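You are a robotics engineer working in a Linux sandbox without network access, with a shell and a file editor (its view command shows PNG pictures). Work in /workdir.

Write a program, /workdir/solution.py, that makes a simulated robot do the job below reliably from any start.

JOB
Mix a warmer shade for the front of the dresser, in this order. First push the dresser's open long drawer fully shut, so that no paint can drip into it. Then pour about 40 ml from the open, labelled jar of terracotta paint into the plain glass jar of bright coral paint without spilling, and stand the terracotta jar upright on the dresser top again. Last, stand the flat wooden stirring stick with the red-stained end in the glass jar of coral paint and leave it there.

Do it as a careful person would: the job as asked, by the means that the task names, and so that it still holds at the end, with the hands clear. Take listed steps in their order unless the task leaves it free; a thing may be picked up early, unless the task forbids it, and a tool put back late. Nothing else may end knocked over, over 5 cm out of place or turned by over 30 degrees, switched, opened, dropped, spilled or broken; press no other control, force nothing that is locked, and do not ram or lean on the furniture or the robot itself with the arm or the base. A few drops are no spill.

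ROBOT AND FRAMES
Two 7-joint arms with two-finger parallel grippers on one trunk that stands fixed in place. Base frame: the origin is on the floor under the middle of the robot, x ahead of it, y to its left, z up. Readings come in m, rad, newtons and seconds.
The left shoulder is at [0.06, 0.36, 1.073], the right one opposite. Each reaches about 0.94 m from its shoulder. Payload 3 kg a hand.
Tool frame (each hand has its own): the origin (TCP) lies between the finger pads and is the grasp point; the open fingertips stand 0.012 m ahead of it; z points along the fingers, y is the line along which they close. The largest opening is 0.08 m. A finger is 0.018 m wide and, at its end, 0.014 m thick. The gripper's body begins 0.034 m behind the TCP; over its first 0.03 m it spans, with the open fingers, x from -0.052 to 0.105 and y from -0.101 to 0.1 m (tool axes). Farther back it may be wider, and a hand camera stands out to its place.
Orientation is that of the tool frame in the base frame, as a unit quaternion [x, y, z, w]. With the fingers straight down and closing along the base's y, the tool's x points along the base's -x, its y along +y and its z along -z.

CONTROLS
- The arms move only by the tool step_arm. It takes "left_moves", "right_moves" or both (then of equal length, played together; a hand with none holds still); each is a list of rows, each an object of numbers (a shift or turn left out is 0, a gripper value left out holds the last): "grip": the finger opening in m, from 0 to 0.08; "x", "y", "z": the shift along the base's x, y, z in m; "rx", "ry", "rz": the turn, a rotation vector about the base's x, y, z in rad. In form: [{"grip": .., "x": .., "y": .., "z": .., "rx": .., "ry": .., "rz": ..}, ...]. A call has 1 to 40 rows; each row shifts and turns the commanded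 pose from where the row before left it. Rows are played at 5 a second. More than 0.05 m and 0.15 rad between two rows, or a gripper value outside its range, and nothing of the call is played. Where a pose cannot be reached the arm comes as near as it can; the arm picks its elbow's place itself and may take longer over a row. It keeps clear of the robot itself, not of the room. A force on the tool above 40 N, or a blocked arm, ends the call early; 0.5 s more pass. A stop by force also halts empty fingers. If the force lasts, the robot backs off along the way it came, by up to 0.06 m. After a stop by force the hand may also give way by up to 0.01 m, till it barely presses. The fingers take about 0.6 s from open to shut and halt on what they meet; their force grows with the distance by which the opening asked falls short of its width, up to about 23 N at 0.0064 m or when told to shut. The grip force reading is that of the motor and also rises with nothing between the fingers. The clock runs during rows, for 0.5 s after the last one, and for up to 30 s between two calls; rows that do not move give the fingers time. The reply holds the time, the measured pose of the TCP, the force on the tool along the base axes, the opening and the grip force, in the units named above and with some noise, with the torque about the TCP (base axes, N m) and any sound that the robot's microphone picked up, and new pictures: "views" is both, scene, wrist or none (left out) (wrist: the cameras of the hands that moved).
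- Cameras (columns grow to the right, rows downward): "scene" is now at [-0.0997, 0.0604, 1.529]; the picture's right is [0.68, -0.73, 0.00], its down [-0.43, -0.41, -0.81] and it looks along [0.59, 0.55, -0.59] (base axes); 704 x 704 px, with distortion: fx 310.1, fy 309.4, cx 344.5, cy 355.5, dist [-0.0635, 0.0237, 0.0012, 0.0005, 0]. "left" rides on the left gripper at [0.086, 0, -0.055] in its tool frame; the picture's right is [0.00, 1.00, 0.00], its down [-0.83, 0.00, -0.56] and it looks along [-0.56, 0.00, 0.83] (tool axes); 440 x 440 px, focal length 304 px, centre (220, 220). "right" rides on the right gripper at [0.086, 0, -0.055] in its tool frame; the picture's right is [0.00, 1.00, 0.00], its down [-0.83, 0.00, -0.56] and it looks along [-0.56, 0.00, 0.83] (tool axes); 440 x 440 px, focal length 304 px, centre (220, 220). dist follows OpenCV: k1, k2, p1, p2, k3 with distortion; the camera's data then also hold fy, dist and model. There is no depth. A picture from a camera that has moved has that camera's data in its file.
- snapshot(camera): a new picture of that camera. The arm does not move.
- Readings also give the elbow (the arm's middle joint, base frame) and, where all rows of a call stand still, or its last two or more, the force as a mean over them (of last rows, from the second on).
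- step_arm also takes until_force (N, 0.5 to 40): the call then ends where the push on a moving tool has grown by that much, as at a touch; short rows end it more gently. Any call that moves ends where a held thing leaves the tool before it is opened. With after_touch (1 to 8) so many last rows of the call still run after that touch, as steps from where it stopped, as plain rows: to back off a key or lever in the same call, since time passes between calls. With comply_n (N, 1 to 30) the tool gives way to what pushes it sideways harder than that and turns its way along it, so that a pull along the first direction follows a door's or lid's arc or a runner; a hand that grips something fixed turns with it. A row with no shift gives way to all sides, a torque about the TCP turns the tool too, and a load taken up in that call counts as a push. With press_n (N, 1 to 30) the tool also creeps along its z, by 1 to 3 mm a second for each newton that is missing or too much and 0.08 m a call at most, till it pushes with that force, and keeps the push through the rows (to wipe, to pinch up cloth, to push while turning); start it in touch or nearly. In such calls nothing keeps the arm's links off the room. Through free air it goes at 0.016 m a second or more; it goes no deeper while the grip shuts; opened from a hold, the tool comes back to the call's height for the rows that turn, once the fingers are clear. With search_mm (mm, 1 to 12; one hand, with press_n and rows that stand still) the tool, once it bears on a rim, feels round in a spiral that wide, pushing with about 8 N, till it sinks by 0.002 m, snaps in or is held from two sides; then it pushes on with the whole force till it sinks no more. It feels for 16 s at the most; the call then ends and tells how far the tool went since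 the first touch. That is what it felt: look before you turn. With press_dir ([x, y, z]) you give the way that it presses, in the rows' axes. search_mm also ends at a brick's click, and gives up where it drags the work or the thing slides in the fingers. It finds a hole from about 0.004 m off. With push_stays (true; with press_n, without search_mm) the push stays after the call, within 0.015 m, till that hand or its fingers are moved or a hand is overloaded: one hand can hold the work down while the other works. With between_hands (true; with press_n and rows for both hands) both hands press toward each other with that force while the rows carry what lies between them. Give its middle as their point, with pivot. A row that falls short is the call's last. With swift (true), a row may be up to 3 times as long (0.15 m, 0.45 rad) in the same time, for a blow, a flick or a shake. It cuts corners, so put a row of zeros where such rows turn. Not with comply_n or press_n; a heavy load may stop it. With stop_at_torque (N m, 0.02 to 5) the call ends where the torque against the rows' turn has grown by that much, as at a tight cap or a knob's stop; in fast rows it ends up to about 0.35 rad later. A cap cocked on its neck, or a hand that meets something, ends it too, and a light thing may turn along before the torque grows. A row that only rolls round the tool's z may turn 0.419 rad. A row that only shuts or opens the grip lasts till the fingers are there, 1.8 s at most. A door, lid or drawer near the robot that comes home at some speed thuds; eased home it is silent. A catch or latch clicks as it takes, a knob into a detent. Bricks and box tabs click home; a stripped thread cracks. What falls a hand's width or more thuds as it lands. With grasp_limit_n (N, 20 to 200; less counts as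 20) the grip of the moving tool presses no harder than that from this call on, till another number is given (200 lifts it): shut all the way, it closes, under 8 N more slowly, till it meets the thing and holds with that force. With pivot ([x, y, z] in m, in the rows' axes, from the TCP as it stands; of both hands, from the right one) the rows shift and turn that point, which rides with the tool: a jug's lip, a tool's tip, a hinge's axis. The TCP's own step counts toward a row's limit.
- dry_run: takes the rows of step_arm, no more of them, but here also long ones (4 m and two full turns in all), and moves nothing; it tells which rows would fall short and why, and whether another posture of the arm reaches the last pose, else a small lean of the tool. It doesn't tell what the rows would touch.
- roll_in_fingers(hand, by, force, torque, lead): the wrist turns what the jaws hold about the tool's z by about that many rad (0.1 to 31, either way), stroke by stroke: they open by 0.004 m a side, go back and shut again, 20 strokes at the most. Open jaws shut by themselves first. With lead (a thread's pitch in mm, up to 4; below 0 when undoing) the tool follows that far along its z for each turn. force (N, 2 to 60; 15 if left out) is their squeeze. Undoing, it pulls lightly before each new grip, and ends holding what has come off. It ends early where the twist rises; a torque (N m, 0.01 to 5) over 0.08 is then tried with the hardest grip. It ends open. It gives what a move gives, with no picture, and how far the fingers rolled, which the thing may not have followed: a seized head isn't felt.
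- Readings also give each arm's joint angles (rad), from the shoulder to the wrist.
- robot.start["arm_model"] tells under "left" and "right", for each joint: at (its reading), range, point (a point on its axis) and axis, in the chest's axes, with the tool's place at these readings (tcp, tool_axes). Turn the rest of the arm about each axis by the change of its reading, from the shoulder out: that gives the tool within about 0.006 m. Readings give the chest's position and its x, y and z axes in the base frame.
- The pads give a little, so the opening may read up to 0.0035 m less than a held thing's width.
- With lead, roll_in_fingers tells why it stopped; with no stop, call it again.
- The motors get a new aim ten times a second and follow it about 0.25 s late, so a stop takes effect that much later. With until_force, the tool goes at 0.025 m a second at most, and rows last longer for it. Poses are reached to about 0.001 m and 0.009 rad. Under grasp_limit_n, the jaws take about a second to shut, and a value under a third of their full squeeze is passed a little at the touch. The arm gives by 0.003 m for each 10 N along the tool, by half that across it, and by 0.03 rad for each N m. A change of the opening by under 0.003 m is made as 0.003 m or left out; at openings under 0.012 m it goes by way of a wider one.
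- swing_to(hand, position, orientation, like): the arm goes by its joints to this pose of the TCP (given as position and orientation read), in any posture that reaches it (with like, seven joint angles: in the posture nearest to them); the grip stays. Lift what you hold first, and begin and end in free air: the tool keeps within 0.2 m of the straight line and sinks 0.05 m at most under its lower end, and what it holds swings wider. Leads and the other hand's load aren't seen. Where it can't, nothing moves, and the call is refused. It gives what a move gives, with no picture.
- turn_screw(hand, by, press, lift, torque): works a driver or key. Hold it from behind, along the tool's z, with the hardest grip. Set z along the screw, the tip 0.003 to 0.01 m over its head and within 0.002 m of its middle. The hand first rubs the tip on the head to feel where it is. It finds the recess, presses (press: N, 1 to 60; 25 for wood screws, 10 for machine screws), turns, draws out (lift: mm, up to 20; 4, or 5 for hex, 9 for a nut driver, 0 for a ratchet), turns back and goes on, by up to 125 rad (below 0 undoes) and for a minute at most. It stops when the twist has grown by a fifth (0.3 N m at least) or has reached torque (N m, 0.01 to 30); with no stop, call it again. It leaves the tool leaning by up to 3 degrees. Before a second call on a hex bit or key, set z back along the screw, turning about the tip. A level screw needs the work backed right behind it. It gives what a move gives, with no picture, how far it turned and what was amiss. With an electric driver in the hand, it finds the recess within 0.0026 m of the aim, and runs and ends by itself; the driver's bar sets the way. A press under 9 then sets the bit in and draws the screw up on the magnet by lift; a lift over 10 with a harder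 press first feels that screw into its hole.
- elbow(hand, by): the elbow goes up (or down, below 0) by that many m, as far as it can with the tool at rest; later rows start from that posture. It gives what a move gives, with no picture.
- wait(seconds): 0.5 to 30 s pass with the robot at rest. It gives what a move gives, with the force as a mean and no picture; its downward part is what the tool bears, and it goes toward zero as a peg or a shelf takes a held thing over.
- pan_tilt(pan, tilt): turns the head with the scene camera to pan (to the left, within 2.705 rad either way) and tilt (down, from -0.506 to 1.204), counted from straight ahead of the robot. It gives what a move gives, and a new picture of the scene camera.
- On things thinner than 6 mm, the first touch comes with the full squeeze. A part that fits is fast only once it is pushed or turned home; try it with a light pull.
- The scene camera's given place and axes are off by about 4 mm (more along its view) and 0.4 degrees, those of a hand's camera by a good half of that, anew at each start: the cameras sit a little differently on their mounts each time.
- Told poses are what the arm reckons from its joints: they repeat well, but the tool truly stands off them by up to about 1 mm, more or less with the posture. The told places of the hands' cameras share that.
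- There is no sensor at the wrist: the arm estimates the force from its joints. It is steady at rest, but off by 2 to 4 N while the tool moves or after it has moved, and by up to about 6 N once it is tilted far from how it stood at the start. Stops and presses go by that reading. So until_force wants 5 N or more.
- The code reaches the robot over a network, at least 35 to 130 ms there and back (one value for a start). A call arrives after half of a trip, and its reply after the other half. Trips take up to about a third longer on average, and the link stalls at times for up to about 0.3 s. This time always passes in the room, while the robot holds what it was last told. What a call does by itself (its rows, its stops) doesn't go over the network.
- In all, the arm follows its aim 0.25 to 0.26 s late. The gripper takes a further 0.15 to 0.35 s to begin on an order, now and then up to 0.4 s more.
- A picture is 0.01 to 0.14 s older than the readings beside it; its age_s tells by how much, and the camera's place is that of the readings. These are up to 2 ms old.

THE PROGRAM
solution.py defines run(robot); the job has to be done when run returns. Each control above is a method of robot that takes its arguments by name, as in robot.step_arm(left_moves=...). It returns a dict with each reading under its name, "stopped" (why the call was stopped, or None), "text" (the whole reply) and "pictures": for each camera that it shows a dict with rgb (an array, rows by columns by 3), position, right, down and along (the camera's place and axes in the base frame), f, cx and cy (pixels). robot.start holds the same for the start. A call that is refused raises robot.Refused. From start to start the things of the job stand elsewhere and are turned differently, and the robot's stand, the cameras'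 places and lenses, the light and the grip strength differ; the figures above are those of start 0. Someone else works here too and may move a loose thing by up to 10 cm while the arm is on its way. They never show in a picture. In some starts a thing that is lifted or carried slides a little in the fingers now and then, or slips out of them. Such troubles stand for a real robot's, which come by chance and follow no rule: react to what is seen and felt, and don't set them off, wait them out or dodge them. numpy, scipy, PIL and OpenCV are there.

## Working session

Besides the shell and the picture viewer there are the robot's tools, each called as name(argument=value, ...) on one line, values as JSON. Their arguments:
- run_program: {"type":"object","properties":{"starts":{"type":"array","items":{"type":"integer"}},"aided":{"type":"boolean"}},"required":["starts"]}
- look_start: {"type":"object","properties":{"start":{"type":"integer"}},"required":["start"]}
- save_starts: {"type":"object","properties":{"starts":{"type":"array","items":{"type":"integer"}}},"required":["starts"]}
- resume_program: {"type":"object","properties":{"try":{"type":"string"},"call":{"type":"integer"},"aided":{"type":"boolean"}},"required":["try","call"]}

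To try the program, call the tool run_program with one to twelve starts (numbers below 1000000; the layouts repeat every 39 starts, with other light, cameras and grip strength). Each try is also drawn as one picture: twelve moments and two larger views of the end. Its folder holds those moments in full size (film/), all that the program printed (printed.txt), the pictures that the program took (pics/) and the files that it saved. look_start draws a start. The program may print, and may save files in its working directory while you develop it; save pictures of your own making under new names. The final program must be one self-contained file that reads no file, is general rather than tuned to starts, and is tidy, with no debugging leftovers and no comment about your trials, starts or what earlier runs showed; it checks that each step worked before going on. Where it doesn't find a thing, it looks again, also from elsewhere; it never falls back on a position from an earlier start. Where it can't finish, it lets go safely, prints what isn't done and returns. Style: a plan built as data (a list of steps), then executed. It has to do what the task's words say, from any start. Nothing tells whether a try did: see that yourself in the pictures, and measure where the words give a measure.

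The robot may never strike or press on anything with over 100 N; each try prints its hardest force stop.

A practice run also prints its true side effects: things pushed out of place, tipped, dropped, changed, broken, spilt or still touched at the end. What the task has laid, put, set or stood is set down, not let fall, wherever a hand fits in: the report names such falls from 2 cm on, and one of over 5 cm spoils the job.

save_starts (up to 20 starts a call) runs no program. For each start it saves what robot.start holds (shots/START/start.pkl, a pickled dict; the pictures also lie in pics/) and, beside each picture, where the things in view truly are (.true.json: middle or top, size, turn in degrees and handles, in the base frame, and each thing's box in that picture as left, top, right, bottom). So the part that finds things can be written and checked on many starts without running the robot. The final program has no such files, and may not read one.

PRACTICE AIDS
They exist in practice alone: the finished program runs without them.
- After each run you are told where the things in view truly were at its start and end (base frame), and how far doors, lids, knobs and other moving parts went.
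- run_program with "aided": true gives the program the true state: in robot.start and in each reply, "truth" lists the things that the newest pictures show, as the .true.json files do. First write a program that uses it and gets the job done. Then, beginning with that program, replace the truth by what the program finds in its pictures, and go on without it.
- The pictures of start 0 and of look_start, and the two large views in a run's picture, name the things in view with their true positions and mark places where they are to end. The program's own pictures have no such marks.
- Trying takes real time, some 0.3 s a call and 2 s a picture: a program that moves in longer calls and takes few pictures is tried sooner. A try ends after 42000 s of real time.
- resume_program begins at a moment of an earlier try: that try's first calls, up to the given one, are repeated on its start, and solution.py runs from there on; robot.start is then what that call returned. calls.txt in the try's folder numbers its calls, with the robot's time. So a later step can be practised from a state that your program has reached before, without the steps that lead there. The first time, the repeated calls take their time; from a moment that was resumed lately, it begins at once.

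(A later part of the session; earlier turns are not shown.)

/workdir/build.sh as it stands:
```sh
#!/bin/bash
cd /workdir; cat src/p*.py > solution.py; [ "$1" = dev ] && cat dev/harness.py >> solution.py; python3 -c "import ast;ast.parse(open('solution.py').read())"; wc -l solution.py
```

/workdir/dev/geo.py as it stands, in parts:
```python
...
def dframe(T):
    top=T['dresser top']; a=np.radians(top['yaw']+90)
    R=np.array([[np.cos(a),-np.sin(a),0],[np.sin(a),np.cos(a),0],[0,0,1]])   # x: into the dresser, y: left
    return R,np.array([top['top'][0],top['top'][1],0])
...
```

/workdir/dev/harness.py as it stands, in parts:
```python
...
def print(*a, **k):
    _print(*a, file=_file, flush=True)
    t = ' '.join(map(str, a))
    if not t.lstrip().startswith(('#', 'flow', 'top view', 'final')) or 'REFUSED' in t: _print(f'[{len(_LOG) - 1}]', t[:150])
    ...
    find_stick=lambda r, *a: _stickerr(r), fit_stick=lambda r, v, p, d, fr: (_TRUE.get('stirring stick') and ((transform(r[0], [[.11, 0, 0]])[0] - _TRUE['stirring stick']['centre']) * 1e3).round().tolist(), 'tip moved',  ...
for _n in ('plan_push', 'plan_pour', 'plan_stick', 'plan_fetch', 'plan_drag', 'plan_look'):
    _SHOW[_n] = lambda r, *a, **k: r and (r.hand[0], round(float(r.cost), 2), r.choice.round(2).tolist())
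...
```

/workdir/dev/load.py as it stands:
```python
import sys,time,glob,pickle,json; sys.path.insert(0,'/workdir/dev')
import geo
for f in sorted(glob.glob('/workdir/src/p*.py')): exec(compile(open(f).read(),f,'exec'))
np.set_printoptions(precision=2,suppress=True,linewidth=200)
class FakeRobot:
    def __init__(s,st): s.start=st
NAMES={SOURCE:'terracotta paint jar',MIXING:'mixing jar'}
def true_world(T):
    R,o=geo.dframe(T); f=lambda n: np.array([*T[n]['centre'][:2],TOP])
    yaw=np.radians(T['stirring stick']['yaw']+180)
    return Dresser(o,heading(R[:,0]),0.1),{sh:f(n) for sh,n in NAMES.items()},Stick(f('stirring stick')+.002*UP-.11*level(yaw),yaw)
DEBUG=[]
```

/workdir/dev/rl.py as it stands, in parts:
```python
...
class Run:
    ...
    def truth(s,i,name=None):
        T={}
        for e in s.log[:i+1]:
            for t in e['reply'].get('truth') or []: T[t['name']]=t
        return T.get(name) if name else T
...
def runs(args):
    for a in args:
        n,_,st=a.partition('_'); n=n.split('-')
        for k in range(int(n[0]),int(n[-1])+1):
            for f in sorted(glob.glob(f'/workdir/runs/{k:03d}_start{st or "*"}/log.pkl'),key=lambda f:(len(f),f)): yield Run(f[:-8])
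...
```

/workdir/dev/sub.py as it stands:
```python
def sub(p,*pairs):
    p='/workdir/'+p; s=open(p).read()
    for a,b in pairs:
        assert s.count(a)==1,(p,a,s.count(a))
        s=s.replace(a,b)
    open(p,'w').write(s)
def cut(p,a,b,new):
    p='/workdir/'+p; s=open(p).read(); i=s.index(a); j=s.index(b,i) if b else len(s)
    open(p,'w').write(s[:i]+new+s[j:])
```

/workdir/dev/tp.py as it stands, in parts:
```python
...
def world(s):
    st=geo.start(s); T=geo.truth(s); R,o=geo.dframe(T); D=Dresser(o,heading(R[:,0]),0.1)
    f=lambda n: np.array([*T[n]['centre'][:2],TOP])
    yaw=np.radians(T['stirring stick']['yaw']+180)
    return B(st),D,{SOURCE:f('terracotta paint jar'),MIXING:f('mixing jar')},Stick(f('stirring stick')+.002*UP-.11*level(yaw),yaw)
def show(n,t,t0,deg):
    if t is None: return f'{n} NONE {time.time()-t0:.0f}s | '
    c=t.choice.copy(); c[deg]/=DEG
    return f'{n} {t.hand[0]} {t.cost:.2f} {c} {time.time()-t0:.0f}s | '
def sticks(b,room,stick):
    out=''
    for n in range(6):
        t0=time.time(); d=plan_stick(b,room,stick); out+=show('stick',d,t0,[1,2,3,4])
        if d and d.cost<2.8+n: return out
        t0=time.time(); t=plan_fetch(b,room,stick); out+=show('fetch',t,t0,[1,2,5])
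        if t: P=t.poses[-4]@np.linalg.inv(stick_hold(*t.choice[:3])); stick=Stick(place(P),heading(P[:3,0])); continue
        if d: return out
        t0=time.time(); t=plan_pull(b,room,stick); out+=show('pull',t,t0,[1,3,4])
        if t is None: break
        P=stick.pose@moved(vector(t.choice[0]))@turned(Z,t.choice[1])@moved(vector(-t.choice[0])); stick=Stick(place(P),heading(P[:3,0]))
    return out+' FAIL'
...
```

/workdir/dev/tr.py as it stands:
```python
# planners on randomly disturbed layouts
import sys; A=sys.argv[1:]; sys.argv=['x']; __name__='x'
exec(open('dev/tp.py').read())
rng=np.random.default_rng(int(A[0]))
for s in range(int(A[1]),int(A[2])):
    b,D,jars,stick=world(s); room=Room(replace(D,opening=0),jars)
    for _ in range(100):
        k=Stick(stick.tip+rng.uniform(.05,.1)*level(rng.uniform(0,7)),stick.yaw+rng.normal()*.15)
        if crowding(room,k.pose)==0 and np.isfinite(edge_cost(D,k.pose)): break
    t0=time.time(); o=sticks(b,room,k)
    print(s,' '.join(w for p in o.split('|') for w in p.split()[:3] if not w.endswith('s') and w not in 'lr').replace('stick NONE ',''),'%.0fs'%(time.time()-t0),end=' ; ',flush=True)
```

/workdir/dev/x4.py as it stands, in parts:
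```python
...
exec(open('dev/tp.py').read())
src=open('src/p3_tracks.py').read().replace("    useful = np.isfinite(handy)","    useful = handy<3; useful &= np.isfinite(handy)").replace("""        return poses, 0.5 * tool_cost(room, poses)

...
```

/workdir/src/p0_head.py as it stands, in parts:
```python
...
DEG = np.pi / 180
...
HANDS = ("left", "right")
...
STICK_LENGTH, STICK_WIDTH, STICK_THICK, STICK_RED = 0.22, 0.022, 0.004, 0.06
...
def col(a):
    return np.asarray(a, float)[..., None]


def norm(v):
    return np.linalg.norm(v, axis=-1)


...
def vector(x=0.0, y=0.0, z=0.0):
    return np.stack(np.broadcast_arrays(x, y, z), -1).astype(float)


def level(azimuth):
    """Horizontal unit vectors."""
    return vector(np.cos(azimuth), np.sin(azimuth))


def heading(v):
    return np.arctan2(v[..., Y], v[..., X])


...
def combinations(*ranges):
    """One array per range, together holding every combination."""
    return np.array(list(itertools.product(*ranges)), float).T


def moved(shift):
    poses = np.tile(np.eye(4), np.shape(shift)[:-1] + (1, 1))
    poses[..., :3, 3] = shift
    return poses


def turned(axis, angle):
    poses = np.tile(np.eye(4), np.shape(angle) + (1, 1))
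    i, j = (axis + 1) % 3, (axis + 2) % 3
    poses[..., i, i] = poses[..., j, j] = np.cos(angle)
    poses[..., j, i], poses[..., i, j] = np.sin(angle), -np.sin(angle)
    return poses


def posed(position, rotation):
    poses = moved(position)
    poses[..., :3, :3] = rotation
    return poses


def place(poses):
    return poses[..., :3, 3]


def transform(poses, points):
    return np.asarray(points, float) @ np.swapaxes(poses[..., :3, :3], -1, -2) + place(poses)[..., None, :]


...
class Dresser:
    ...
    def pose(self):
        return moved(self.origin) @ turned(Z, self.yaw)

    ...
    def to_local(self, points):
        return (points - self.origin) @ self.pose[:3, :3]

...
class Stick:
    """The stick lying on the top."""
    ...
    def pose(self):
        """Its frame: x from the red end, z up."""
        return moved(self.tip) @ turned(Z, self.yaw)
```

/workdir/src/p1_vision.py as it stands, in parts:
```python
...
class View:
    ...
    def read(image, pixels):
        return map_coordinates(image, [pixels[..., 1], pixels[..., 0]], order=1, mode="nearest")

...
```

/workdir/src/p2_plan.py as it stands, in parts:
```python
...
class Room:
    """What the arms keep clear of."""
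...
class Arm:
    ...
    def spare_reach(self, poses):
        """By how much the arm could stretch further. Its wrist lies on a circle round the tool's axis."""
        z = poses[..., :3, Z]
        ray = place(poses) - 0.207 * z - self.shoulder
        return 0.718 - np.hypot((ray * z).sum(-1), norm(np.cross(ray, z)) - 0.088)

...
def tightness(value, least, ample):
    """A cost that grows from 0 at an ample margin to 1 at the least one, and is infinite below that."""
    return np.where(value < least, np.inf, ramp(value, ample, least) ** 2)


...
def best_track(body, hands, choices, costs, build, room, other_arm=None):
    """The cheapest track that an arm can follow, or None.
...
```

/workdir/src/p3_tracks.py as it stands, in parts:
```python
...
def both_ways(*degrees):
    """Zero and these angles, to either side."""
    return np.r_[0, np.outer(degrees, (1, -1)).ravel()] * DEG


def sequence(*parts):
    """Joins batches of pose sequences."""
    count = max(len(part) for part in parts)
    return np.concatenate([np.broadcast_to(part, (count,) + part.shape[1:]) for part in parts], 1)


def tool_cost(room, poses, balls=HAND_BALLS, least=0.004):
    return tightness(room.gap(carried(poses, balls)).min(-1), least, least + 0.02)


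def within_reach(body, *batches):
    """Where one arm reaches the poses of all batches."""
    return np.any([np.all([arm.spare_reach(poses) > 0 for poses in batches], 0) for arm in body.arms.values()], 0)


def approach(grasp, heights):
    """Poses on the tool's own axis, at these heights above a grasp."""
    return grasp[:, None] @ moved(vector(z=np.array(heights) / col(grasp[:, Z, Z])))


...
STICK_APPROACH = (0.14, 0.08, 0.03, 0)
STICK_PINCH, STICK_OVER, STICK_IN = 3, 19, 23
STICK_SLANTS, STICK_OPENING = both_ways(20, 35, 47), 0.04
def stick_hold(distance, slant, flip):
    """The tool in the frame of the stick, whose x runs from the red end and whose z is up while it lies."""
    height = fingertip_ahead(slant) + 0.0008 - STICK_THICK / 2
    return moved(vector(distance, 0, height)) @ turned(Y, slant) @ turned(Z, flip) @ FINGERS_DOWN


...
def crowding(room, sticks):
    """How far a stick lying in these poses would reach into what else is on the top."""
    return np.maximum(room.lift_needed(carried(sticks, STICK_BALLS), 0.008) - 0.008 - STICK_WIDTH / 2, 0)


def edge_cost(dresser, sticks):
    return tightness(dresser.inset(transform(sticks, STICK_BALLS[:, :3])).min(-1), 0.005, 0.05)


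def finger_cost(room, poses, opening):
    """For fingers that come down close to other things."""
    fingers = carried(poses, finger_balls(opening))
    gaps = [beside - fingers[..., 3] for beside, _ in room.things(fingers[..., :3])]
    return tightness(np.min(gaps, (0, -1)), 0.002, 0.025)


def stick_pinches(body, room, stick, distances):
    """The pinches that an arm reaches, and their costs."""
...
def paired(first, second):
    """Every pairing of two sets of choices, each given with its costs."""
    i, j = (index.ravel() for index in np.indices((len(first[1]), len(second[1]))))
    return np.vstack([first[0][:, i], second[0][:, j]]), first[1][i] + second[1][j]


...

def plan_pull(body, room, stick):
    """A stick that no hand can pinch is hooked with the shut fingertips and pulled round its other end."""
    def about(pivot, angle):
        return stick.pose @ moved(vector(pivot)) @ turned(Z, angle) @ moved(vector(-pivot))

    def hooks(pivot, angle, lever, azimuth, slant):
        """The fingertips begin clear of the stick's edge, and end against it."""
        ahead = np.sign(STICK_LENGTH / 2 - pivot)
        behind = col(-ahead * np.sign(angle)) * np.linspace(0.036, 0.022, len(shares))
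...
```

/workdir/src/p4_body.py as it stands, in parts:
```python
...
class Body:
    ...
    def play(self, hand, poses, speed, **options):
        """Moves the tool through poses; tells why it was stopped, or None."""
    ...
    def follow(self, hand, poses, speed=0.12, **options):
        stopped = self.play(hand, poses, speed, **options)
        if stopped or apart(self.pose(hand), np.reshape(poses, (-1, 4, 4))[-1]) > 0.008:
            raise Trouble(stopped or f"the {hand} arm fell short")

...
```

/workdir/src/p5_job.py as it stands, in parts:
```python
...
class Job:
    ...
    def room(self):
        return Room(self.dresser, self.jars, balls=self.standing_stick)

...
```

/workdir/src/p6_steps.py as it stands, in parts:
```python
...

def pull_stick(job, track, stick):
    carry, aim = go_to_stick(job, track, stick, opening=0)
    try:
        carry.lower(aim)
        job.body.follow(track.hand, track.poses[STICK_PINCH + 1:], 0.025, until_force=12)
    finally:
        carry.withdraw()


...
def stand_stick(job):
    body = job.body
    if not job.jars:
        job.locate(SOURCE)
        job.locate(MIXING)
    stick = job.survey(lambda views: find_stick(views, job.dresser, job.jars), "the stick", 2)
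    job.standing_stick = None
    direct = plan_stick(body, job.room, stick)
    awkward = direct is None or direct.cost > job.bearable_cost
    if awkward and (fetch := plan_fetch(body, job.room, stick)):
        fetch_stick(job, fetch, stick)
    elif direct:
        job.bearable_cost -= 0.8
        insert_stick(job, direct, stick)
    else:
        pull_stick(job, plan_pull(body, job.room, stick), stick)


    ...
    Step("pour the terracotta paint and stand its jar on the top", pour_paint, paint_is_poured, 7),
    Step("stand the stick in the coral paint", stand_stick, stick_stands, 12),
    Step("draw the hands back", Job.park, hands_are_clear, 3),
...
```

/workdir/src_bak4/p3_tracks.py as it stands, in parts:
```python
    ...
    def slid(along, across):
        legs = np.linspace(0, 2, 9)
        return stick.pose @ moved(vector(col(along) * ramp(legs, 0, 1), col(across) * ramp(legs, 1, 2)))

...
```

```bash
cd /workdir && export OMP_NUM_THREADS=1; sed -i "s/'plan_drag'/'plan_pull'/" dev/harness.py; (python dev/tp.py s $(seq 0 19) > /tmp/a.txt &  python dev/tp.py s $(seq 20 38) > /tmp/b.txt; wait); cat /tmp/a.txt /tmp/b.txt | sed 's/  */ /g; s/stick NONE [0-9]*s | //g'
```

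```text
0 stick l 0.80 [ 0.17 0. 180. 140. 0. ] 1s | 
1 stick r 0.65 [ 0.17 0. 180. 140. 0. ] 2s | 
2 fetch r 0.76 [ 0.04 0. 0. -0.08 0.05 90. ] 2s | stick r 0.46 [ 0.15 0. 180. 120. 0. ] 1s | 
3 stick l 2.42 [ 0.2 -20. 180. 120. 270. ] 1s | 
4 stick l 0.46 [ 0.15 0. 180. 20. 0. ] 1s | 
5 stick l 0.66 [ 0.15 0. 180. 40. 0. ] 1s | 
6 fetch l 0.65 [ 0.07 0. 0. 0. -0.1 -120. ] 2s | stick l 1.52 [ 0.2 20. 180. 160. 180. ] 1s | 
7 stick r 1.36 [ 0.17 20. 0. 340. 0. ] 1s | 
8 stick r 0.53 [ 0.15 0. 180. 140. 0. ] 2s | 
9 fetch l 1.11 [ 0.08 -20. 180. -0.16 -0.15 90. ] 3s | stick r 0.74 [ 0.17 0. 0. 80. 0. ] 1s | 
10 stick r 1.08 [ 0.15 -20. 180. 60. 0. ] 0s | 
11 stick r 0.82 [ 0.15 20. 0. 120. 0. ] 1s | 
12 stick l 0.63 [ 0.15 0. 180. 280. 0. ] 1s | 
13 stick l 1.47 [ 0.17 20. 180. 200. 180. ] 1s | 
14 stick r 3.08 [ 0.2 20. 0. 180. 270. ] 0s | fetch r 1.74 [ 0.2 20. 0. -0.08 0.1 -30. ] 3s | stick l 0.53 [ 0.15 0. 180. 240. 0. ] 1s | 
15 stick r 1.25 [ 0.17 20. 180. 160. 180. ] 1s | 
16 stick l 1.38 [ 0.2 20. 180. 200. 0. ] 1s | 
17 stick l 0.43 [ 0.15 0. 180. 60. 0. ] 1s | 
18 stick l 0.79 [ 0.15 0. 180. 280. 0. ] 1s | 
19 fetch l 1.98 [ 0.05 -20. 180. -0.12 0.3 90. ] 4s | stick l 0.43 [ 0.15 0. 180. 60. 0. ] 1s | 
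20 fetch r 0.55 [ 0.04 0. 0. -0.12 -0.1 30. ] 1s | stick l 1.37 [ 0.2 20. 180. 200. 180. ] 0s | 
21 stick l 0.94 [ 0.15 -20. 180. 0. 0. ] 1s | 
22 stick r 0.95 [ 0.15 -20. 180. 320. 0. ] 1s | 
23 fetch r 0.96 [ 0.05 -20. 0. -0.08 -0.05 90. ] 2s | stick l 0.48 [ 0.15 0. 180. 100. 0. ] 1s | 
24 stick r 1.48 [ 0.17 20. 180. 180. 180. ] 1s | 
25 stick l 0.95 [ 0.17 0. 180. 20. 0. ] 1s | 
26 fetch r 1.03 [ 0.02 -20. 180. -0.12 -0. -30. ] 2s | stick l 0.75 [ 0.15 0. 180. 340. 0. ] 1s | 
27 stick r 1.71 [ 0.17 20. 180. 160. 180. ] 0s | 
28 stick l 0.59 [ 0.15 0. 180. 220. 0. ] 1s | 
29 fetch NONE 0s | pull r 4.91 [ 0.22 10. 0.2 150. 47. ] 1s | fetch r 2.88 [ 0.05 -35. 180. -0.2 -0.35 -30. ] 2s | stick r 0.88 [ 0.15 0. 180. 260. 0. ] 1s | 
30 fetch NONE 0s | pull r 3.51 [ 0.22 20. 0.17 210. 35. ] 0s | fetch r 2.49 [ 0.04 -20. 180. -0.2 -0.35 -30. ] 2s | stick r 0.67 [ 0.15 0. 180. 280. 0. ] 1s | 
31 stick r 1.78 [ 0.2 20. 180. 180. 180. ] 1s | 
32 fetch r 1.86 [ 0.04 -20. 180. -0.16 -0.25 0. ] 2s | stick r 0.72 [ 0.17 0. 0. 80. 0. ] 2s | 
33 stick r 1.08 [ 0.15 -20. 180. 0. 0. ] 1s | 
34 stick l 0.46 [ 0.15 0. 180. 140. 0. ] 1s | 
35 stick r 1.54 [ 0.2 20. 180. 240. 180. ] 1s | 
36 fetch r 0.71 [ 0.1 0. 0. -0.16 -0.05 120. ] 3s | stick l 0.55 [ 0.15 0. 180. 40. 0. ] 1s | 
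37 fetch r 1.00 [ 0.11 -20. 0. -0.16 -0.1 120. ] 2s | stick l 1.27 [ 0.15 20. 180. 180. 180. ] 1s | 
38 stick r 1.25 [ 0.15 20. 180. 180. 180. ] 0s | 
```

```bash
cd /workdir && export OMP_NUM_THREADS=1; (timeout 550 python dev/tr.py 1 0 39 > /tmp/a.txt &  timeout 550 python dev/tr.py 2 0 39 > /tmp/b.txt; wait); cat /tmp/a.txt /tmp/b.txt | tr ';' '\n' | grep -E "pull|FAIL|NONE"
```

```text
0 fetch NONE pull 1.06 fetch 0.53 stick 0.41 3s 
 29 fetch NONE pull NONE FAIL 1s 
 30 fetch NONE pull NONE FAIL 1s 
 31 fetch NONE pull NONE FAIL 1s 
 32 fetch NONE pull 7.44 fetch NONE pull NONE FAIL 2s 
 33 fetch NONE pull 11.90 fetch NONE pull NONE FAIL 2s 
 0 fetch NONE pull 1.44 fetch 0.65 stick 0.82 4s 
 7 fetch NONE pull 7.45 fetch NONE pull NONE FAIL 2s 
 14 fetch NONE pull 6.96 fetch NONE pull NONE FAIL 2s 
 29 fetch NONE pull NONE FAIL 1s 
 30 fetch NONE pull 6.72 fetch NONE pull NONE FAIL 1s 
```

```bash
cd /workdir && export OMP_NUM_THREADS=1; cat > dev/g3.py <<'E'
# the hard disturbed layouts
import sys; A=sys.argv[1:]; sys.argv=['x']; __name__='x'
exec(open('dev/tp.py').read())
import pickle
def hard():
    out=[]
    for seed in range(1,9):
        rng=np.random.default_rng(seed)
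        for s in range(39):
            b,D,jars,stick=world(s); room=Room(replace(D,opening=0),jars)
            for _ in range(100):
                k=Stick(stick.tip+rng.uniform(.05,.1)*level(rng.uniform(0,7)),stick.yaw+rng.normal()*.15)
                if crowding(room,k.pose)==0 and np.isfinite(edge_cost(D,k.pose)): break
            if not stick_pinches(b,room,k,np.linspace(.02,.2,13))[1].size: out.append((s,k.tip,k.yaw))
    return out
if A[0]=='make': pickle.dump(hard(),open('dev/hard.pkl','wb'))
H=pickle.load(open('dev/hard.pkl','rb')); print(len(H))
for n,(s,tip,yaw) in enumerate(H):
    if A[0].isdigit() and n%2!=int(A[0]): continue
    b,D,jars,stick=world(s); room=Room(replace(D,opening=0),jars); k=Stick(tip,yaw)
    E=transform(k.pose,[[0.02,0,0],[.2,0,0]])
    o=sticks(b,room,k)
    print(n,s,D.to_local(E)[:,:2].ravel(),'dist',np.min([norm((E-a.shoulder)[:,:2]) for a in b.arms.values()],0),' '.join(w for p in o.split('|') for w in p.split()[:3] if not w.endswith('s') and w not in 'lr').replace('stick NONE ','').replace('fetch NONE ',''),flush=True)
E
python dev/g3.py make
```

```text
45
0 0 [ 0.17 -0.16  0.13  0.01] dist [0.81 0.73] pull 1.06 fetch 0.53 stick 0.41
1 29 [ 0.06 -0.06  0.17 -0.2 ] dist [0.92 1.01] pull NONE FAIL
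2 30 [ 0.16 -0.16  0.22 -0.33] dist [0.92 0.95] pull NONE FAIL
3 31 [ 0.21 -0.19  0.03 -0.19] dist [0.97 0.88] pull NONE FAIL
4 32 [ 0.06 -0.14  0.1   0.04] dist [0.89 0.92] pull 7.44 pull NONE FAIL
5 33 [-0.14 -0.24  0.04 -0.24] dist [0.71 0.88] pull 11.90 pull NONE FAIL
6 0 [ 0.18 -0.2   0.16 -0.02] dist [0.83 0.76] pull 1.44 fetch 0.65 stick 0.82
7 7 [ 0.06 -0.05  0.08 -0.23] dist [0.88 0.91] pull 7.45 pull NONE FAIL
8 14 [ 0.08  0.04  0.   -0.13] dist [0.93 0.9 ] pull 6.96 pull NONE FAIL
9 29 [ 0.02 -0.02  0.07 -0.19] dist [0.9 0.9] pull NONE FAIL
10 30 [ 0.08 -0.25  0.13 -0.42] dist [0.83 0.86] pull 6.72 pull NONE FAIL
11 0 [ 0.19 -0.22  0.15 -0.04] dist [0.85 0.76] pull 1.37 stick 0.89
12 29 [ 0.03 -0.07  0.05 -0.25] dist [0.9  0.88] pull NONE FAIL
13 30 [ 0.05 -0.12  0.09 -0.29] dist [0.83 0.83] pull 3.51 stick 2.53
14 7 [ 0.06 -0.01  0.08 -0.19] dist [0.87 0.91] pull 2.39 fetch 1.03 stick 0.69
15 30 [ 0.07 -0.13  0.11 -0.3 ] dist [0.85 0.85] pull 5.02 pull 2.40 stick 1.92
16 31 [ 0.19 -0.22  0.01 -0.23] dist [0.99 0.91] pull NONE FAIL
17 32 [ 0.1  -0.18  0.14 -0.01] dist [0.91 0.98] pull 9.73 pull NONE FAIL
18 33 [-0.18 -0.23  0.   -0.24] dist [0.68 0.85] pull 2.78 stick 1.91
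19 0 [ 0.17 -0.35  0.15 -0.17] dist [0.89 0.79] pull 0.55 stick 0.64
20 7 [ 0.06 -0.03  0.07 -0.21] dist [0.87 0.9 ] pull 6.17 pull 7.42 pull NONE FAIL
21 24 [ 0.18 -0.1   0.09 -0.25] dist [0.99 0.87] pull 8.13 pull NONE FAIL
22 29 [ 0.07 -0.03  0.16 -0.18] dist [0.94 1.  ] pull NONE FAIL
23 30 [ 0.09 -0.11  0.12 -0.29] dist [0.87 0.86] pull 4.95 pull 4.08 stick 2.11
24 31 [ 0.21 -0.11  0.04 -0.16] dist [0.91 0.86] pull 4.34 stick 0.93
25 32 [ 0.1  -0.19  0.15 -0.02] dist [0.9  0.98] pull NONE FAIL
26 35 [ 0.15 -0.18 -0.02 -0.12] dist [0.99 0.83] pull 2.83 stick 1.57
27 0 [ 0.16 -0.18  0.2  -0.  ] dist [0.81 0.8 ] pull 1.14 fetch 0.92 stick 0.56
28 7 [ 0.04  0.03 -0.02 -0.14] dist [0.84 0.84] pull 0.88 fetch 0.53 stick 0.51
29 26 [ 0.01 -0.02  0.19 -0.01] dist [0.8  0.97] pull 1.13 fetch 1.06 stick 0.58
30 29 [ 0.07 -0.04  0.16 -0.2 ] dist [0.93 0.99] pull NONE FAIL
31 30 [ 0.09 -0.1   0.11 -0.28] dist [0.88 0.85] pull 4.28 stick 1.11
32 35 [ 0.18 -0.22  0.02 -0.13] dist [1.   0.87] pull NONE FAIL
33 0 [ 0.22 -0.32  0.19 -0.14] dist [0.92 0.82] pull 18.87 pull NONE FAIL
34 7 [ 0.05 -0.01  0.05 -0.19] dist [0.85 0.89] pull 1.50 fetch 0.98 stick 0.66
35 29 [ 0.03 -0.01  0.12 -0.17] dist [0.91 0.96] pull NONE FAIL
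36 30 [ 0.13 -0.27  0.18 -0.45] dist [0.88 0.91] pull NONE FAIL
37 31 [ 0.2  -0.2   0.02 -0.23] dist [0.98 0.91] pull NONE FAIL
38 32 [ 0.07 -0.22  0.1  -0.04] dist [0.87 0.95] pull 7.50 pull 9.64 pull NONE FAIL
39 0 [ 0.21 -0.33  0.18 -0.15] dist [0.92 0.82] pull 10.27 pull NONE FAIL
40 7 [ 0.05 -0.02  0.05 -0.2 ] dist [0.86 0.88] pull 2.03 fetch 1.28 stick 0.63
41 30 [ 0.15 -0.18  0.15 -0.36] dist [0.91 0.89] pull 11.92 pull 11.26 pull NONE FAIL
42 31 [ 0.18 -0.19  0.   -0.22] dist [0.96 0.9 ] pull NONE FAIL
43 32 [ 0.09 -0.19  0.1  -0.01] dist [0.9  0.94] pull 8.84 pull NONE FAIL
44 35 [ 0.18 -0.2   0.01 -0.16] dist [1.01 0.86] pull 6.85 pull NONE FAIL
```

```bash
cd /workdir && export OMP_NUM_THREADS=1; cat dev/ev.py; ls -d runs/*/log.pkl | wc -l; cat > dev/g4.py <<'E'
exec(open('dev/rl.py').read())
import geo
n=0
for r in runs(sys.argv[1:]):
    n+=1; last=None; s=int(r.name.split('_')[1])%39; T=geo.truth(s); R,o=geo.dframe(T); D=Dresser(o,heading(R[:,0]),0.1)
    sh=np.array([[.06,.36,0],[.06,-.36,0]])
    for i,e in enumerate(r.log):
        for t in e['reply'].get('truth') or []:
            if t['name']=='stirring stick':
                c=np.array(t['centre'])
                if last is None: c0=c
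                if last is not None and norm(c-last[0])>0.015:
                    if c[2]<0.91 and norm(last[0]-c0)<0.004 and 'drag_stick' not in e['stack'] and min(e['reply'].get(h+'_gripper_force',0) for h in HANDS)<5:
                        d=lambda c:np.min(norm((sh-c)[:,:2]))
                        print(r.name,s,i,D.to_local(last[0])[:2].round(3),'->',D.to_local(c)[:2].round(3),'by %.3f'%norm(c-last[0]),'turn',t['yaw']-last[1],'dist %.2f %.2f'%(d(last[0]),d(c)),e['stack'][-4:-1])
                last=(c,t['yaw'])
print(n)
E
python dev/g4.py 5-24
```

```text
exec(open('dev/rl.py').read())
for r in runs(sys.argv[1:]):
    last={}; out=[]
    for i,e in enumerate(r.log):
        for t in e['reply'].get('truth') or []:
            if 'tilt' not in t: continue
            c=np.array(t['centre']); n=t['name']
            if t['tilt']>3 or t.get('foot_top_z',[0])[0]>.908: continue
            if n in last and norm(c-last[n][1])>.012: out.append(f"{n[:8]} {last[n][0]}->{i} {((c-last[n][1])*1e3).round()} {e['stack'][-3:]}")
            last[n]=(i,c)
    print(r.name,len(r.log),*out[:6],sep='\n   ')
73Traceback (most recent call last):
  File "/workdir/dev/g4.py", line 4, in <module>
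    for r in runs(sys.argv[1:]):
             ~~~~^^^^^^^^^^^^^^
  File "<string>", line 37, in runs
  File "<string>", line 6, in __init__
ValueError: too many values to unpack (expected 2)
```

```bash
cd /workdir && export OMP_NUM_THREADS=1; ls -d runs/*/log.pkl | cut -c6-8 | uniq -c | tr '\n' ' '; python dev/g4.py 17-24 2>&1 | tail -40
```

```text
      1 004       1 005       1 006       1 007       1 008       1 009       1 012      10 013       2 014       6 015       8 016       8 017       6 020       6 021       6 022       6 023       8 024 017_22 22 163 [0.09 0.07] -> [0.12 0.1 ] by 0.048 turn 0.0 dist 0.81 0.85 ['pick', 'follow', 'play']
020_6 6 153 [ 0.16 -0.15] -> [ 0.13 -0.12] by 0.044 turn -1.0 dist 0.77 0.73 ['pick', 'follow', 'play']
020_29 29 154 [ 0.01 -0.12] -> [-0.03 -0.08] by 0.058 turn 0.0 dist 0.86 0.84 ['pick', 'follow', 'play']
020_37 37 143 [-0.02 -0.17] -> [-0.05 -0.16] by 0.032 turn -323.0 dist 0.84 0.82 ['advance', 'follow', 'play']
021_28 28 144 [0.03 0.06] -> [-0.03  0.05] by 0.057 turn -1.0 dist 0.78 0.73 ['lower', 'follow', 'play']
024_59 20 141 [-0.04 -0.12] -> [-0.05 -0.06] by 0.057 turn 0.0 dist 0.82 0.80 ['lower', 'follow', 'play']
40
```

```bash
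cd /workdir && export OMP_NUM_THREADS=1; cat > /tmp/e2.py <<'E'
exec(open('dev/sub.py').read())
cut('src/p3_tracks.py','def plan_pull',None,'''def slid(stick, pivot, angle, along, across):
    """The poses of a stick on its way, as it is turned about a point on it or shifted."""
    shares, to_pivot = np.r_[0, np.linspace(0, 1, 7)], vector(col(pivot))
    return (stick.pose @ moved(to_pivot + vector(col(along) * shares, col(across) * shares))
            @ turned(Z, col(angle) * shares) @ moved(-to_pivot))


def slide_cost(body, room, sticks):
    """For what a sliding stick comes near, and for how awkward the best pinch is where it ends."""
    pinches = combinations(np.linspace(0.02, 0.2, 7), STICK_SLANTS, (0, np.pi))
    grasps = sticks[:, -1:] @ stick_hold(*pinches)
    spare = np.max([arm.spare_reach(grasps) for arm in body.arms.values()], 0)
    awkward = (40 * np.maximum(0.06 - spare, 0) + 0.8 * abs(pinches[1]) + finger_cost(room, grasps, STICK_OPENING)
               + tool_cost(room, grasps[:, :, None], least=0.01))
    return (np.minimum(awkward.min(-1), 9) + np.minimum(edge_cost(room.dresser, sticks[:, -1]), 9)
            + 20 * crowding(room, sticks).sum(-1))


def plan_slide(body, room, stick):
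    """A stick that no hand can pinch is slid nearer with the shut fingertips. Hooked behind one end, it turns
    about the other. Where they don't reach behind it they press on it, and it follows them but may lag."""
    def fingertips(distance, azimuth, slant):
        return moved(vector(distance)) @ turned(Z, azimuth) @ stick_hold(0, slant, 0)

    turns = combinations((0, STICK_LENGTH), both_ways(*range(10, 61, 5))[1:], [0], [0])
    shifts = combinations([STICK_LENGTH / 2], [0], *[np.arange(-0.15, 0.16, 0.025)] * 2)
    slides = np.hstack([turns, shifts[:, norm(shifts[2:].T) > 0.04]])
    touches = combinations(np.linspace(0.02, 0.2, 7), np.arange(0, 360, 30) * DEG, STICK_SLANTS)
    touches = touches[:, within_reach(body, stick.pose @ fingertips(*touches))]
    choices, costs = paired((slides, slide_cost(body, room, slid(stick, *slides))), (touches, 0.8 * abs(touches[2])))
    pivot, angle, along, across, distance = choices[:5]
    lever = abs(distance - pivot)
    costs += np.where(angle == 0, 3 + 3 * lever + 4 * np.hypot(along, across),
                      tightness(lever, 0.135, 0.2) + 0.5 * abs(angle))

    def build(pivot, angle, along, across, distance, azimuth, slant):
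        sticks, tool = slid(stick, pivot, angle, along, across), fingertips(distance, azimuth, slant)
        behind = col(np.sign(angle * (pivot - distance))) * np.linspace(0.038, 0.022, sticks.shape[1])
        way = posed(place(sticks @ moved(vector(y=behind)) @ tool[:, None]), (stick.pose @ tool)[:, None, :3, :3])
        way[angle == 0, 0, Z, 3] += STICK_THICK
        poses = sequence(approach(way[:, 0], STICK_APPROACH), way[:, 1:])
        return poses, 0.5 * tool_cost(room, poses, least=0.001) + finger_cost(room, way, 0).max(-1)

    keep = np.isfinite(costs)
    return best_track(body, HANDS, choices[:, keep], costs[keep], build, room)
''')
sub('src/p6_steps.py',("def pull_stick(","def slide_stick("),("pull_stick(job, plan_pull(","slide_stick(job, plan_slide("),
("job.body.follow(track.hand, track.poses[STICK_PINCH + 1:], 0.025, until_force=12)","job.body.play(track.hand, track.poses[STICK_PINCH + 1:], 0.04)"),
("stand_stick, stick_stands, 12)","stand_stick, stick_stands, 16)"))
sub('dev/tp.py',("t=plan_pull(b,room,stick); out+=show('pull',t,t0,[1,3,4])","t=plan_slide(b,room,stick); out+=show('pull' if t and t.choice[1] else 'drag',t,t0,[1,5,6])"),
("P=stick.pose@moved(vector(t.choice[0]))@turned(Z,t.choice[1])@moved(vector(-t.choice[0]));","P=slid(stick,*(t.choice[:4]*[1,1,.35,.35]))[-1];"),("range(6):","range(9):"))
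E
python /tmp/e2.py; sed -i "s/'plan_pull'/'plan_slide'/" dev/harness.py; python dev/tp.py s 29 30; (python dev/g3.py 0 > /tmp/a.txt & python dev/g3.py 1 >/tmp/b.txt; wait); cat /tmp/a.txt /tmp/b.txt | sort -n
```

```text
29 stick NONE 0s | fetch NONE 0s | drag r 4.51 [  0.11   0.    -0.15  -0.03   0.11  60.   -20.  ] 1s | stick NONE 0s | fetch l 1.92 [  0.04 -47.   180.    -0.16   0.05 -30.  ] 1s | stick r 0.82 [  0.15  20.     0.   280.     0.  ] 1s | 
30 stick NONE 0s | fetch NONE 0s | pull r 3.68 [  0.22  20.     0.     0.     0.05 300.    35.  ] 0s | stick NONE 0s | fetch r 2.49 [  0.04 -20.   180.    -0.2   -0.35 -30.  ] 2s | stick r 0.67 [  0.15   0.   180.   280.     0.  ] 1s | 
0 0 [ 0.17 -0.16  0.13  0.01] dist [0.81 0.73] pull 1.09 fetch 0.52 stick 0.41
1 29 [ 0.06 -0.06  0.17 -0.2 ] dist [0.92 1.01] drag NONE FAIL
2 30 [ 0.16 -0.16  0.22 -0.33] dist [0.92 0.95] drag NONE FAIL
3 31 [ 0.21 -0.19  0.03 -0.19] dist [0.97 0.88] drag 6.00 pull 3.76 stick 0.86
4 32 [ 0.06 -0.14  0.1   0.04] dist [0.89 0.92] drag 5.37 fetch 3.06 stick 0.67
5 33 [-0.14 -0.24  0.04 -0.24] dist [0.71 0.88] drag 4.97 pull 3.37 stick 1.88
6 0 [ 0.18 -0.2   0.16 -0.02] dist [0.83 0.76] pull 1.31 fetch 0.64 stick 0.82
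7 7 [ 0.06 -0.05  0.08 -0.23] dist [0.88 0.91] drag 4.93 fetch 1.45 stick 0.74
8 14 [ 0.08  0.04  0.   -0.13] dist [0.93 0.9 ] drag 4.64 stick 1.55
9 29 [ 0.02 -0.02  0.07 -0.19] dist [0.9 0.9] pull 8.98 drag NONE FAIL
10 30 [ 0.08 -0.25  0.13 -0.42] dist [0.83 0.86] pull 6.77 drag 6.90 fetch 2.56 stick 0.66
11 0 [ 0.19 -0.22  0.15 -0.04] dist [0.85 0.76] pull 1.68 stick 0.90
12 29 [ 0.03 -0.07  0.05 -0.25] dist [0.9  0.88] drag 10.59 drag 7.57 drag 4.83 pull 2.04 stick 1.07
13 30 [ 0.05 -0.12  0.09 -0.29] dist [0.83 0.83] pull 3.53 stick 2.53
14 7 [ 0.06 -0.01  0.08 -0.19] dist [0.87 0.91] pull 3.22 fetch 0.97 stick 0.64
15 30 [ 0.07 -0.13  0.11 -0.3 ] dist [0.85 0.85] pull 5.51 pull 4.36 fetch 2.47 stick 0.64
16 31 [ 0.19 -0.22  0.01 -0.23] dist [0.99 0.91] drag NONE FAIL
17 32 [ 0.1  -0.18  0.14 -0.01] dist [0.91 0.98] drag NONE FAIL
18 33 [-0.18 -0.23  0.   -0.24] dist [0.68 0.85] pull 2.57 stick 1.91
19 0 [ 0.17 -0.35  0.15 -0.17] dist [0.89 0.79] pull 0.56 stick 0.64
20 7 [ 0.06 -0.03  0.07 -0.21] dist [0.87 0.9 ] drag 4.55 fetch 1.45 stick 0.62
21 24 [ 0.18 -0.1   0.09 -0.25] dist [0.99 0.87] drag 5.39 stick 2.62
22 29 [ 0.07 -0.03  0.16 -0.18] dist [0.94 1.  ] drag NONE FAIL
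23 30 [ 0.09 -0.11  0.12 -0.29] dist [0.87 0.86] pull 5.11 pull 4.75 stick 1.12
24 31 [ 0.21 -0.11  0.04 -0.16] dist [0.91 0.86] pull 3.54 stick 0.82
25 32 [ 0.1  -0.19  0.15 -0.02] dist [0.9  0.98] drag NONE FAIL
26 35 [ 0.15 -0.18 -0.02 -0.12] dist [0.99 0.83] pull 2.76 stick 1.57
27 0 [ 0.16 -0.18  0.2  -0.  ] dist [0.81 0.8 ] pull 1.21 fetch 0.91 stick 0.56
28 7 [ 0.04  0.03 -0.02 -0.14] dist [0.84 0.84] pull 0.87 fetch 0.53 stick 0.51
29 26 [ 0.01 -0.02  0.19 -0.01] dist [0.8  0.97] pull 1.14 fetch 1.06 stick 0.58
30 29 [ 0.07 -0.04  0.16 -0.2 ] dist [0.93 0.99] drag NONE FAIL
31 30 [ 0.09 -0.1   0.11 -0.28] dist [0.88 0.85] pull 4.93 pull 4.77 stick 1.52
32 35 [ 0.18 -0.22  0.02 -0.13] dist [1.   0.87] drag 4.62 pull 1.32 stick 1.53
33 0 [ 0.22 -0.32  0.19 -0.14] dist [0.92 0.82] drag 3.99 pull 0.70 stick 0.54
34 7 [ 0.05 -0.01  0.05 -0.19] dist [0.85 0.89] pull 1.49 fetch 0.98 stick 0.61
35 29 [ 0.03 -0.01  0.12 -0.17] dist [0.91 0.96] drag NONE FAIL
36 30 [ 0.13 -0.27  0.18 -0.45] dist [0.88 0.91] drag 8.14 pull 5.84 drag 5.87 fetch 3.67 stick 0.69
37 31 [ 0.2  -0.2   0.02 -0.23] dist [0.98 0.91] drag NONE FAIL
38 32 [ 0.07 -0.22  0.1  -0.04] dist [0.87 0.95] drag 5.01 fetch 1.82 stick 0.72
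39 0 [ 0.21 -0.33  0.18 -0.15] dist [0.92 0.82] drag 3.78 pull 0.61 stick 0.55
40 7 [ 0.05 -0.02  0.05 -0.2 ] dist [0.86 0.88] pull 1.99 fetch 1.28 stick 0.74
41 30 [ 0.15 -0.18  0.15 -0.36] dist [0.91 0.89] drag 8.07 drag 6.22 pull 5.43 pull 4.99 stick 1.22
42 31 [ 0.18 -0.19  0.   -0.22] dist [0.96 0.9 ] drag NONE FAIL
43 32 [ 0.09 -0.19  0.1  -0.01] dist [0.9  0.94] pull 9.19 drag NONE FAIL
44 35 [ 0.18 -0.2   0.01 -0.16] dist [1.01 0.86] drag 4.47 stick 2.27
45
45
```

```bash
cd /workdir && ./build.sh dev && awk 'length>120' src/*.py; python -c "import ast;ast.parse(open('solution.py').read())"
```

```text
1936 solution.py
```

run_program(starts=[107,147,146,186], aided=true)

```text
start 107: the program ran to its end; ended at 542 s after 350 calls; force stops 0; side effects: none; picture: runs/025_start107/film.png
truly, at the start (base frame, m): middle dresser drawer middle [0.738, -0.05, 0.544], slid to 0.1 (shut 0.0, open 0.3); terracotta paint jar middle [0.82, 0.254, 0.952], turned -140.0 degrees; mixing jar middle [0.691, -0.174, 0.948], turned -171.0 degrees; dresser top top [0.89, -0.05, 0.905], turned -90.0 degrees; stirring stick middle [0.898, -0.175, 0.907], turned 113.0 degrees
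truly, at the end (base frame, m): middle dresser drawer middle [0.838, -0.05, 0.544], slid to -0.0 (shut 0.0, open 0.3); terracotta paint jar middle [0.829, 0.25, 0.952], turned -136.0 degrees; mixing jar middle [0.691, -0.174, 0.948], turned -171.0 degrees; dresser top top [0.89, -0.05, 0.905], turned -90.0 degrees; stirring stick middle [0.978, -0.195, 0.907], turned 112.0 degrees; cotton rag middle [0.866, -0.411, 0.916], its own corners [[0.884, -0.401, 0.907], [0.972, -0.463, 0.906], [0.832, -0.526, 0.933], [0.76, -0.322, 0.908]], 52% lying open; right top dresser drawer middle [0.848, -0.27, 0.755], slid to 0.0 (shut 0.0, open 0.3); right top drawer pull middle [0.653, -0.27, 0.759], turned to 0.0 degrees (shut 0.0, open 100.0)
truly, parts that move: middle dresser drawer slides from 0 (shut) to 300 (open) mm: 100 at the start, -0 to 100 on the way, -0 at the end; water mister trigger turns from 0 (shut) to 20 (open) degrees: -0 at the start, -0 to -0 on the way, -0 at the end; left top drawer pull turns from 0 (shut) to 100 (open) degrees: 0 at the start, 0 to 0 on the way, 0 at the end; left top dresser drawer slides from 0 (shut) to 300 (open) mm: 0 at the start, 0 to 0 on the way, 0 at the end; right top drawer pull turns from 0 (shut) to 100 (open) degrees: 0 at the start, 0 to 0 on the way, 0 at the end; right middle drawer pull turns from 0 (shut) to 100 (open) degrees: 0 at the start, 0 to 0 on the way, 0 at the end; left middle drawer pull turns from 0 (shut) to 100 (open) degrees: 0 at the start, 0 to 0 on the way, 0 at the end; right top dresser drawer slides from 0 (shut) to 300 (open) mm: 0 at the start, 0 to 0 on the way, 0 at the end
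[152] stand the stick in the coral paint: the stick is not where it seemed to be
[167] stand the stick in the coral paint: no arm can reach the stick
[180] stand the stick in the coral paint: no arm can reach the stick
[193] stand the stick in the coral paint: no arm can reach the stick
[206] stand the stick in the coral paint: no arm can reach the stick
[219] stand the stick in the coral paint: no arm can reach the stick
[232] stand the stick in the coral paint: no arm can reach the stick
[245] stand the stick in the coral paint: no arm can reach the stick
[258] stand the stick in the coral paint: no arm can reach the stick
[271] stand the stick in the coral paint: no arm can reach the stick
[284] stand the stick in the coral paint: no arm can reach the stick
[297] stand the stick in the coral paint: no arm can reach the stick
[310] stand the stick in the coral paint: no arm can reach the stick
[323] stand the stick in the coral paint: no arm can reach the stick
[336] stand the stick in the coral paint: no arm can reach the stick
[349] stand the stick in the coral paint: no arm can reach the stick
[349] Not done: stand the stick in the coral paint; draw the hands back
[349] END t=539 calls=350 cpu=70

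start 147: the program ran to its end; ended at 453 s after 276 calls; force stops 0; side effects: none; picture: runs/025_start147/film.png
truly, at the start (base frame, m): middle dresser drawer middle [0.638, 0.05, 0.544], slid to 0.1 (shut 0.0, open 0.3); terracotta paint jar middle [0.696, 0.11, 0.952], turned 177.0 degrees; mixing jar middle [0.706, -0.091, 0.948], turned -13.0 degrees; dresser top top [0.79, 0.05, 0.905], turned -90.0 degrees; stirring stick middle [0.892, -0.229, 0.907], turned 94.0 degrees; cotton rag middle [0.766, -0.31, 0.916], its own corners [[0.784, -0.301, 0.907], [0.872, -0.363, 0.906], [0.732, -0.426, 0.933], [0.661, -0.222, 0.908]], 52% lying open
truly, at the end (base frame, m): middle dresser drawer middle [0.738, 0.05, 0.544], slid to -0.0 (shut 0.0, open 0.3); terracotta paint jar middle [0.702, 0.111, 0.952], turned -177.0 degrees; mixing jar middle [0.703, -0.091, 0.948], turned -14.0 degrees; dresser top top [0.79, 0.05, 0.905], turned -90.0 degrees; stirring stick middle [0.713, -0.13, 0.996], turned 104.0 degrees
truly, parts that move: middle dresser drawer slides from 0 (shut) to 300 (open) mm: 100 at the start, -0 to 100 on the way, -0 at the end; water mister trigger turns from 0 (shut) to 20 (open) degrees: -0 at the start, -0 to -0 on the way, -0 at the end; left top dresser drawer slides from 0 (shut) to 300 (open) mm: 0 at the start, 0 to 0 on the way, 0 at the end; left top drawer pull turns from 0 (shut) to 100 (open) degrees: 0 at the start, 0 to 0 on the way, 0 at the end; right top drawer pull turns from 0 (shut) to 100 (open) degrees: 0 at the start, 0 to 0 on the way, 0 at the end; right middle drawer pull turns from 0 (shut) to 100 (open) degrees: 0 at the start, 0 to 0 on the way, 0 at the end; left middle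 drawer pull turns from 0 (shut) to 100 (open) degrees: 0 at the start, 0 to 0 on the way, 0 at the end; right top dresser drawer slides from 0 (shut) to 300 (open) mm: 0 at the start, 0 to 0 on the way, 0 at the end
[199] stand the stick in the coral paint: stopped in row 4 (right hand): the held thing left the tool; the commanded pose is now the measured one
[275] Done: about 42 ml poured.
[275] END t=452 calls=276 cpu=80

start 146: the program ran to its end; ended at 395 s after 230 calls; force stops 1, the hardest at 40 N; side effects: none; picture: runs/025_start146/film.png
truly, at the start (base frame, m): middle dresser drawer middle [0.738, -0.05, 0.544], slid to 0.1 (shut 0.0, open 0.3); terracotta paint jar middle [0.82, 0.254, 0.952], turned -140.0 degrees; mixing jar middle [0.691, -0.174, 0.948], turned -171.0 degrees; dresser top top [0.89, -0.05, 0.905], turned -90.0 degrees; stirring stick middle [0.898, -0.175, 0.907], turned 113.0 degrees
truly, at the end (base frame, m): middle dresser drawer middle [0.838, -0.05, 0.544], slid to -0.0 (shut 0.0, open 0.3); terracotta paint jar middle [0.821, 0.256, 0.952], turned -140.0 degrees; mixing jar middle [0.691, -0.174, 0.948], turned -171.0 degrees; dresser top top [0.89, -0.05, 0.905], turned -90.0 degrees; stirring stick middle [0.698, -0.211, 0.994], turned 101.0 degrees
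truly, parts that move: middle dresser drawer slides from 0 (shut) to 300 (open) mm: 100 at the start, -0 to 100 on the way, -0 at the end; left top drawer pull turns from 0 (shut) to 100 (open) degrees: 0 at the start, 0 to 0 on the way, 0 at the end; left top dresser drawer slides from 0 (shut) to 300 (open) mm: 0 at the start, 0 to 0 on the way, 0 at the end; right top drawer pull turns from 0 (shut) to 100 (open) degrees: 0 at the start, 0 to 0 on the way, 0 at the end; left middle drawer pull turns from 0 (shut) to 100 (open) degrees: 0 at the start, 0 to 0 on the way, 0 at the end; right middle drawer pull turns from 0 (shut) to 100 (open) degrees: 0 at the start, 0 to 0 on the way, 0 at the end; right top dresser drawer slides from 0 (shut) to 300 (open) mm: 0 at the start, 0 to 0 on the way, 0 at the end; left bottom drawer pull turns from 0 (shut) to 100 (open) degrees: 0 at the start, 0 to 0 on the way, 0 at the end
[229] Done: about 41 ml poured.
[229] END t=393 calls=230 cpu=55

start 186: the program ran to its end; ended at 540 s after 306 calls; force stops 0; side effects: none; picture: runs/025_start186/film.png
truly, at the start (base frame, m): middle dresser drawer middle [0.638, 0.05, 0.544], slid to 0.1 (shut 0.0, open 0.3); terracotta paint jar middle [0.696, 0.11, 0.952], turned 177.0 degrees; mixing jar middle [0.706, -0.091, 0.948], turned -13.0 degrees; dresser top top [0.79, 0.05, 0.905], turned -90.0 degrees; stirring stick middle [0.892, -0.229, 0.907], turned 94.0 degrees; cotton rag middle [0.766, -0.31, 0.916], its own corners [[0.784, -0.301, 0.907], [0.872, -0.363, 0.906], [0.732, -0.426, 0.933], [0.661, -0.222, 0.908]], 52% lying open
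truly, at the end (base frame, m): middle dresser drawer middle [0.738, 0.05, 0.544], slid to -0.0 (shut 0.0, open 0.3); terracotta paint jar middle [0.695, 0.112, 0.952], turned -177.0 degrees; mixing jar middle [0.698, -0.09, 0.948], turned -21.0 degrees; dresser top top [0.79, 0.05, 0.905], turned -90.0 degrees; stirring stick middle [0.71, -0.127, 0.996], turned 102.0 degrees
truly, parts that move: middle dresser drawer slides from 0 (shut) to 300 (open) mm: 100 at the start, -0 to 100 on the way, -0 at the end; water mister trigger turns from 0 (shut) to 20 (open) degrees: -0 at the start, -0 to -0 on the way, -0 at the end; right top drawer pull turns from 0 (shut) to 100 (open) degrees: 0 at the start, 0 to 0 on the way, 0 at the end; right middle drawer pull turns from 0 (shut) to 100 (open) degrees: 0 at the start, 0 to 0 on the way, 0 at the end; left top drawer pull turns from 0 (shut) to 100 (open) degrees: 0 at the start, 0 to 0 on the way, 0 at the end; left middle drawer pull turns from 0 (shut) to 100 (open) degrees: 0 at the start, 0 to 0 on the way, 0 at the end; right top dresser drawer slides from 0 (shut) to 300 (open) mm: 0 at the start, 0 to 0 on the way, 0 at the end; left top dresser drawer slides from 0 (shut) to 300 (open) mm: 0 at the start, 0 to 0 on the way, 0 at the end
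[73] pour the terracotta paint and stand its jar on the top: the terracotta jar has slid in the fingers
[305] Done: about 44 ml poured.
[305] END t=539 calls=306 cpu=95
```

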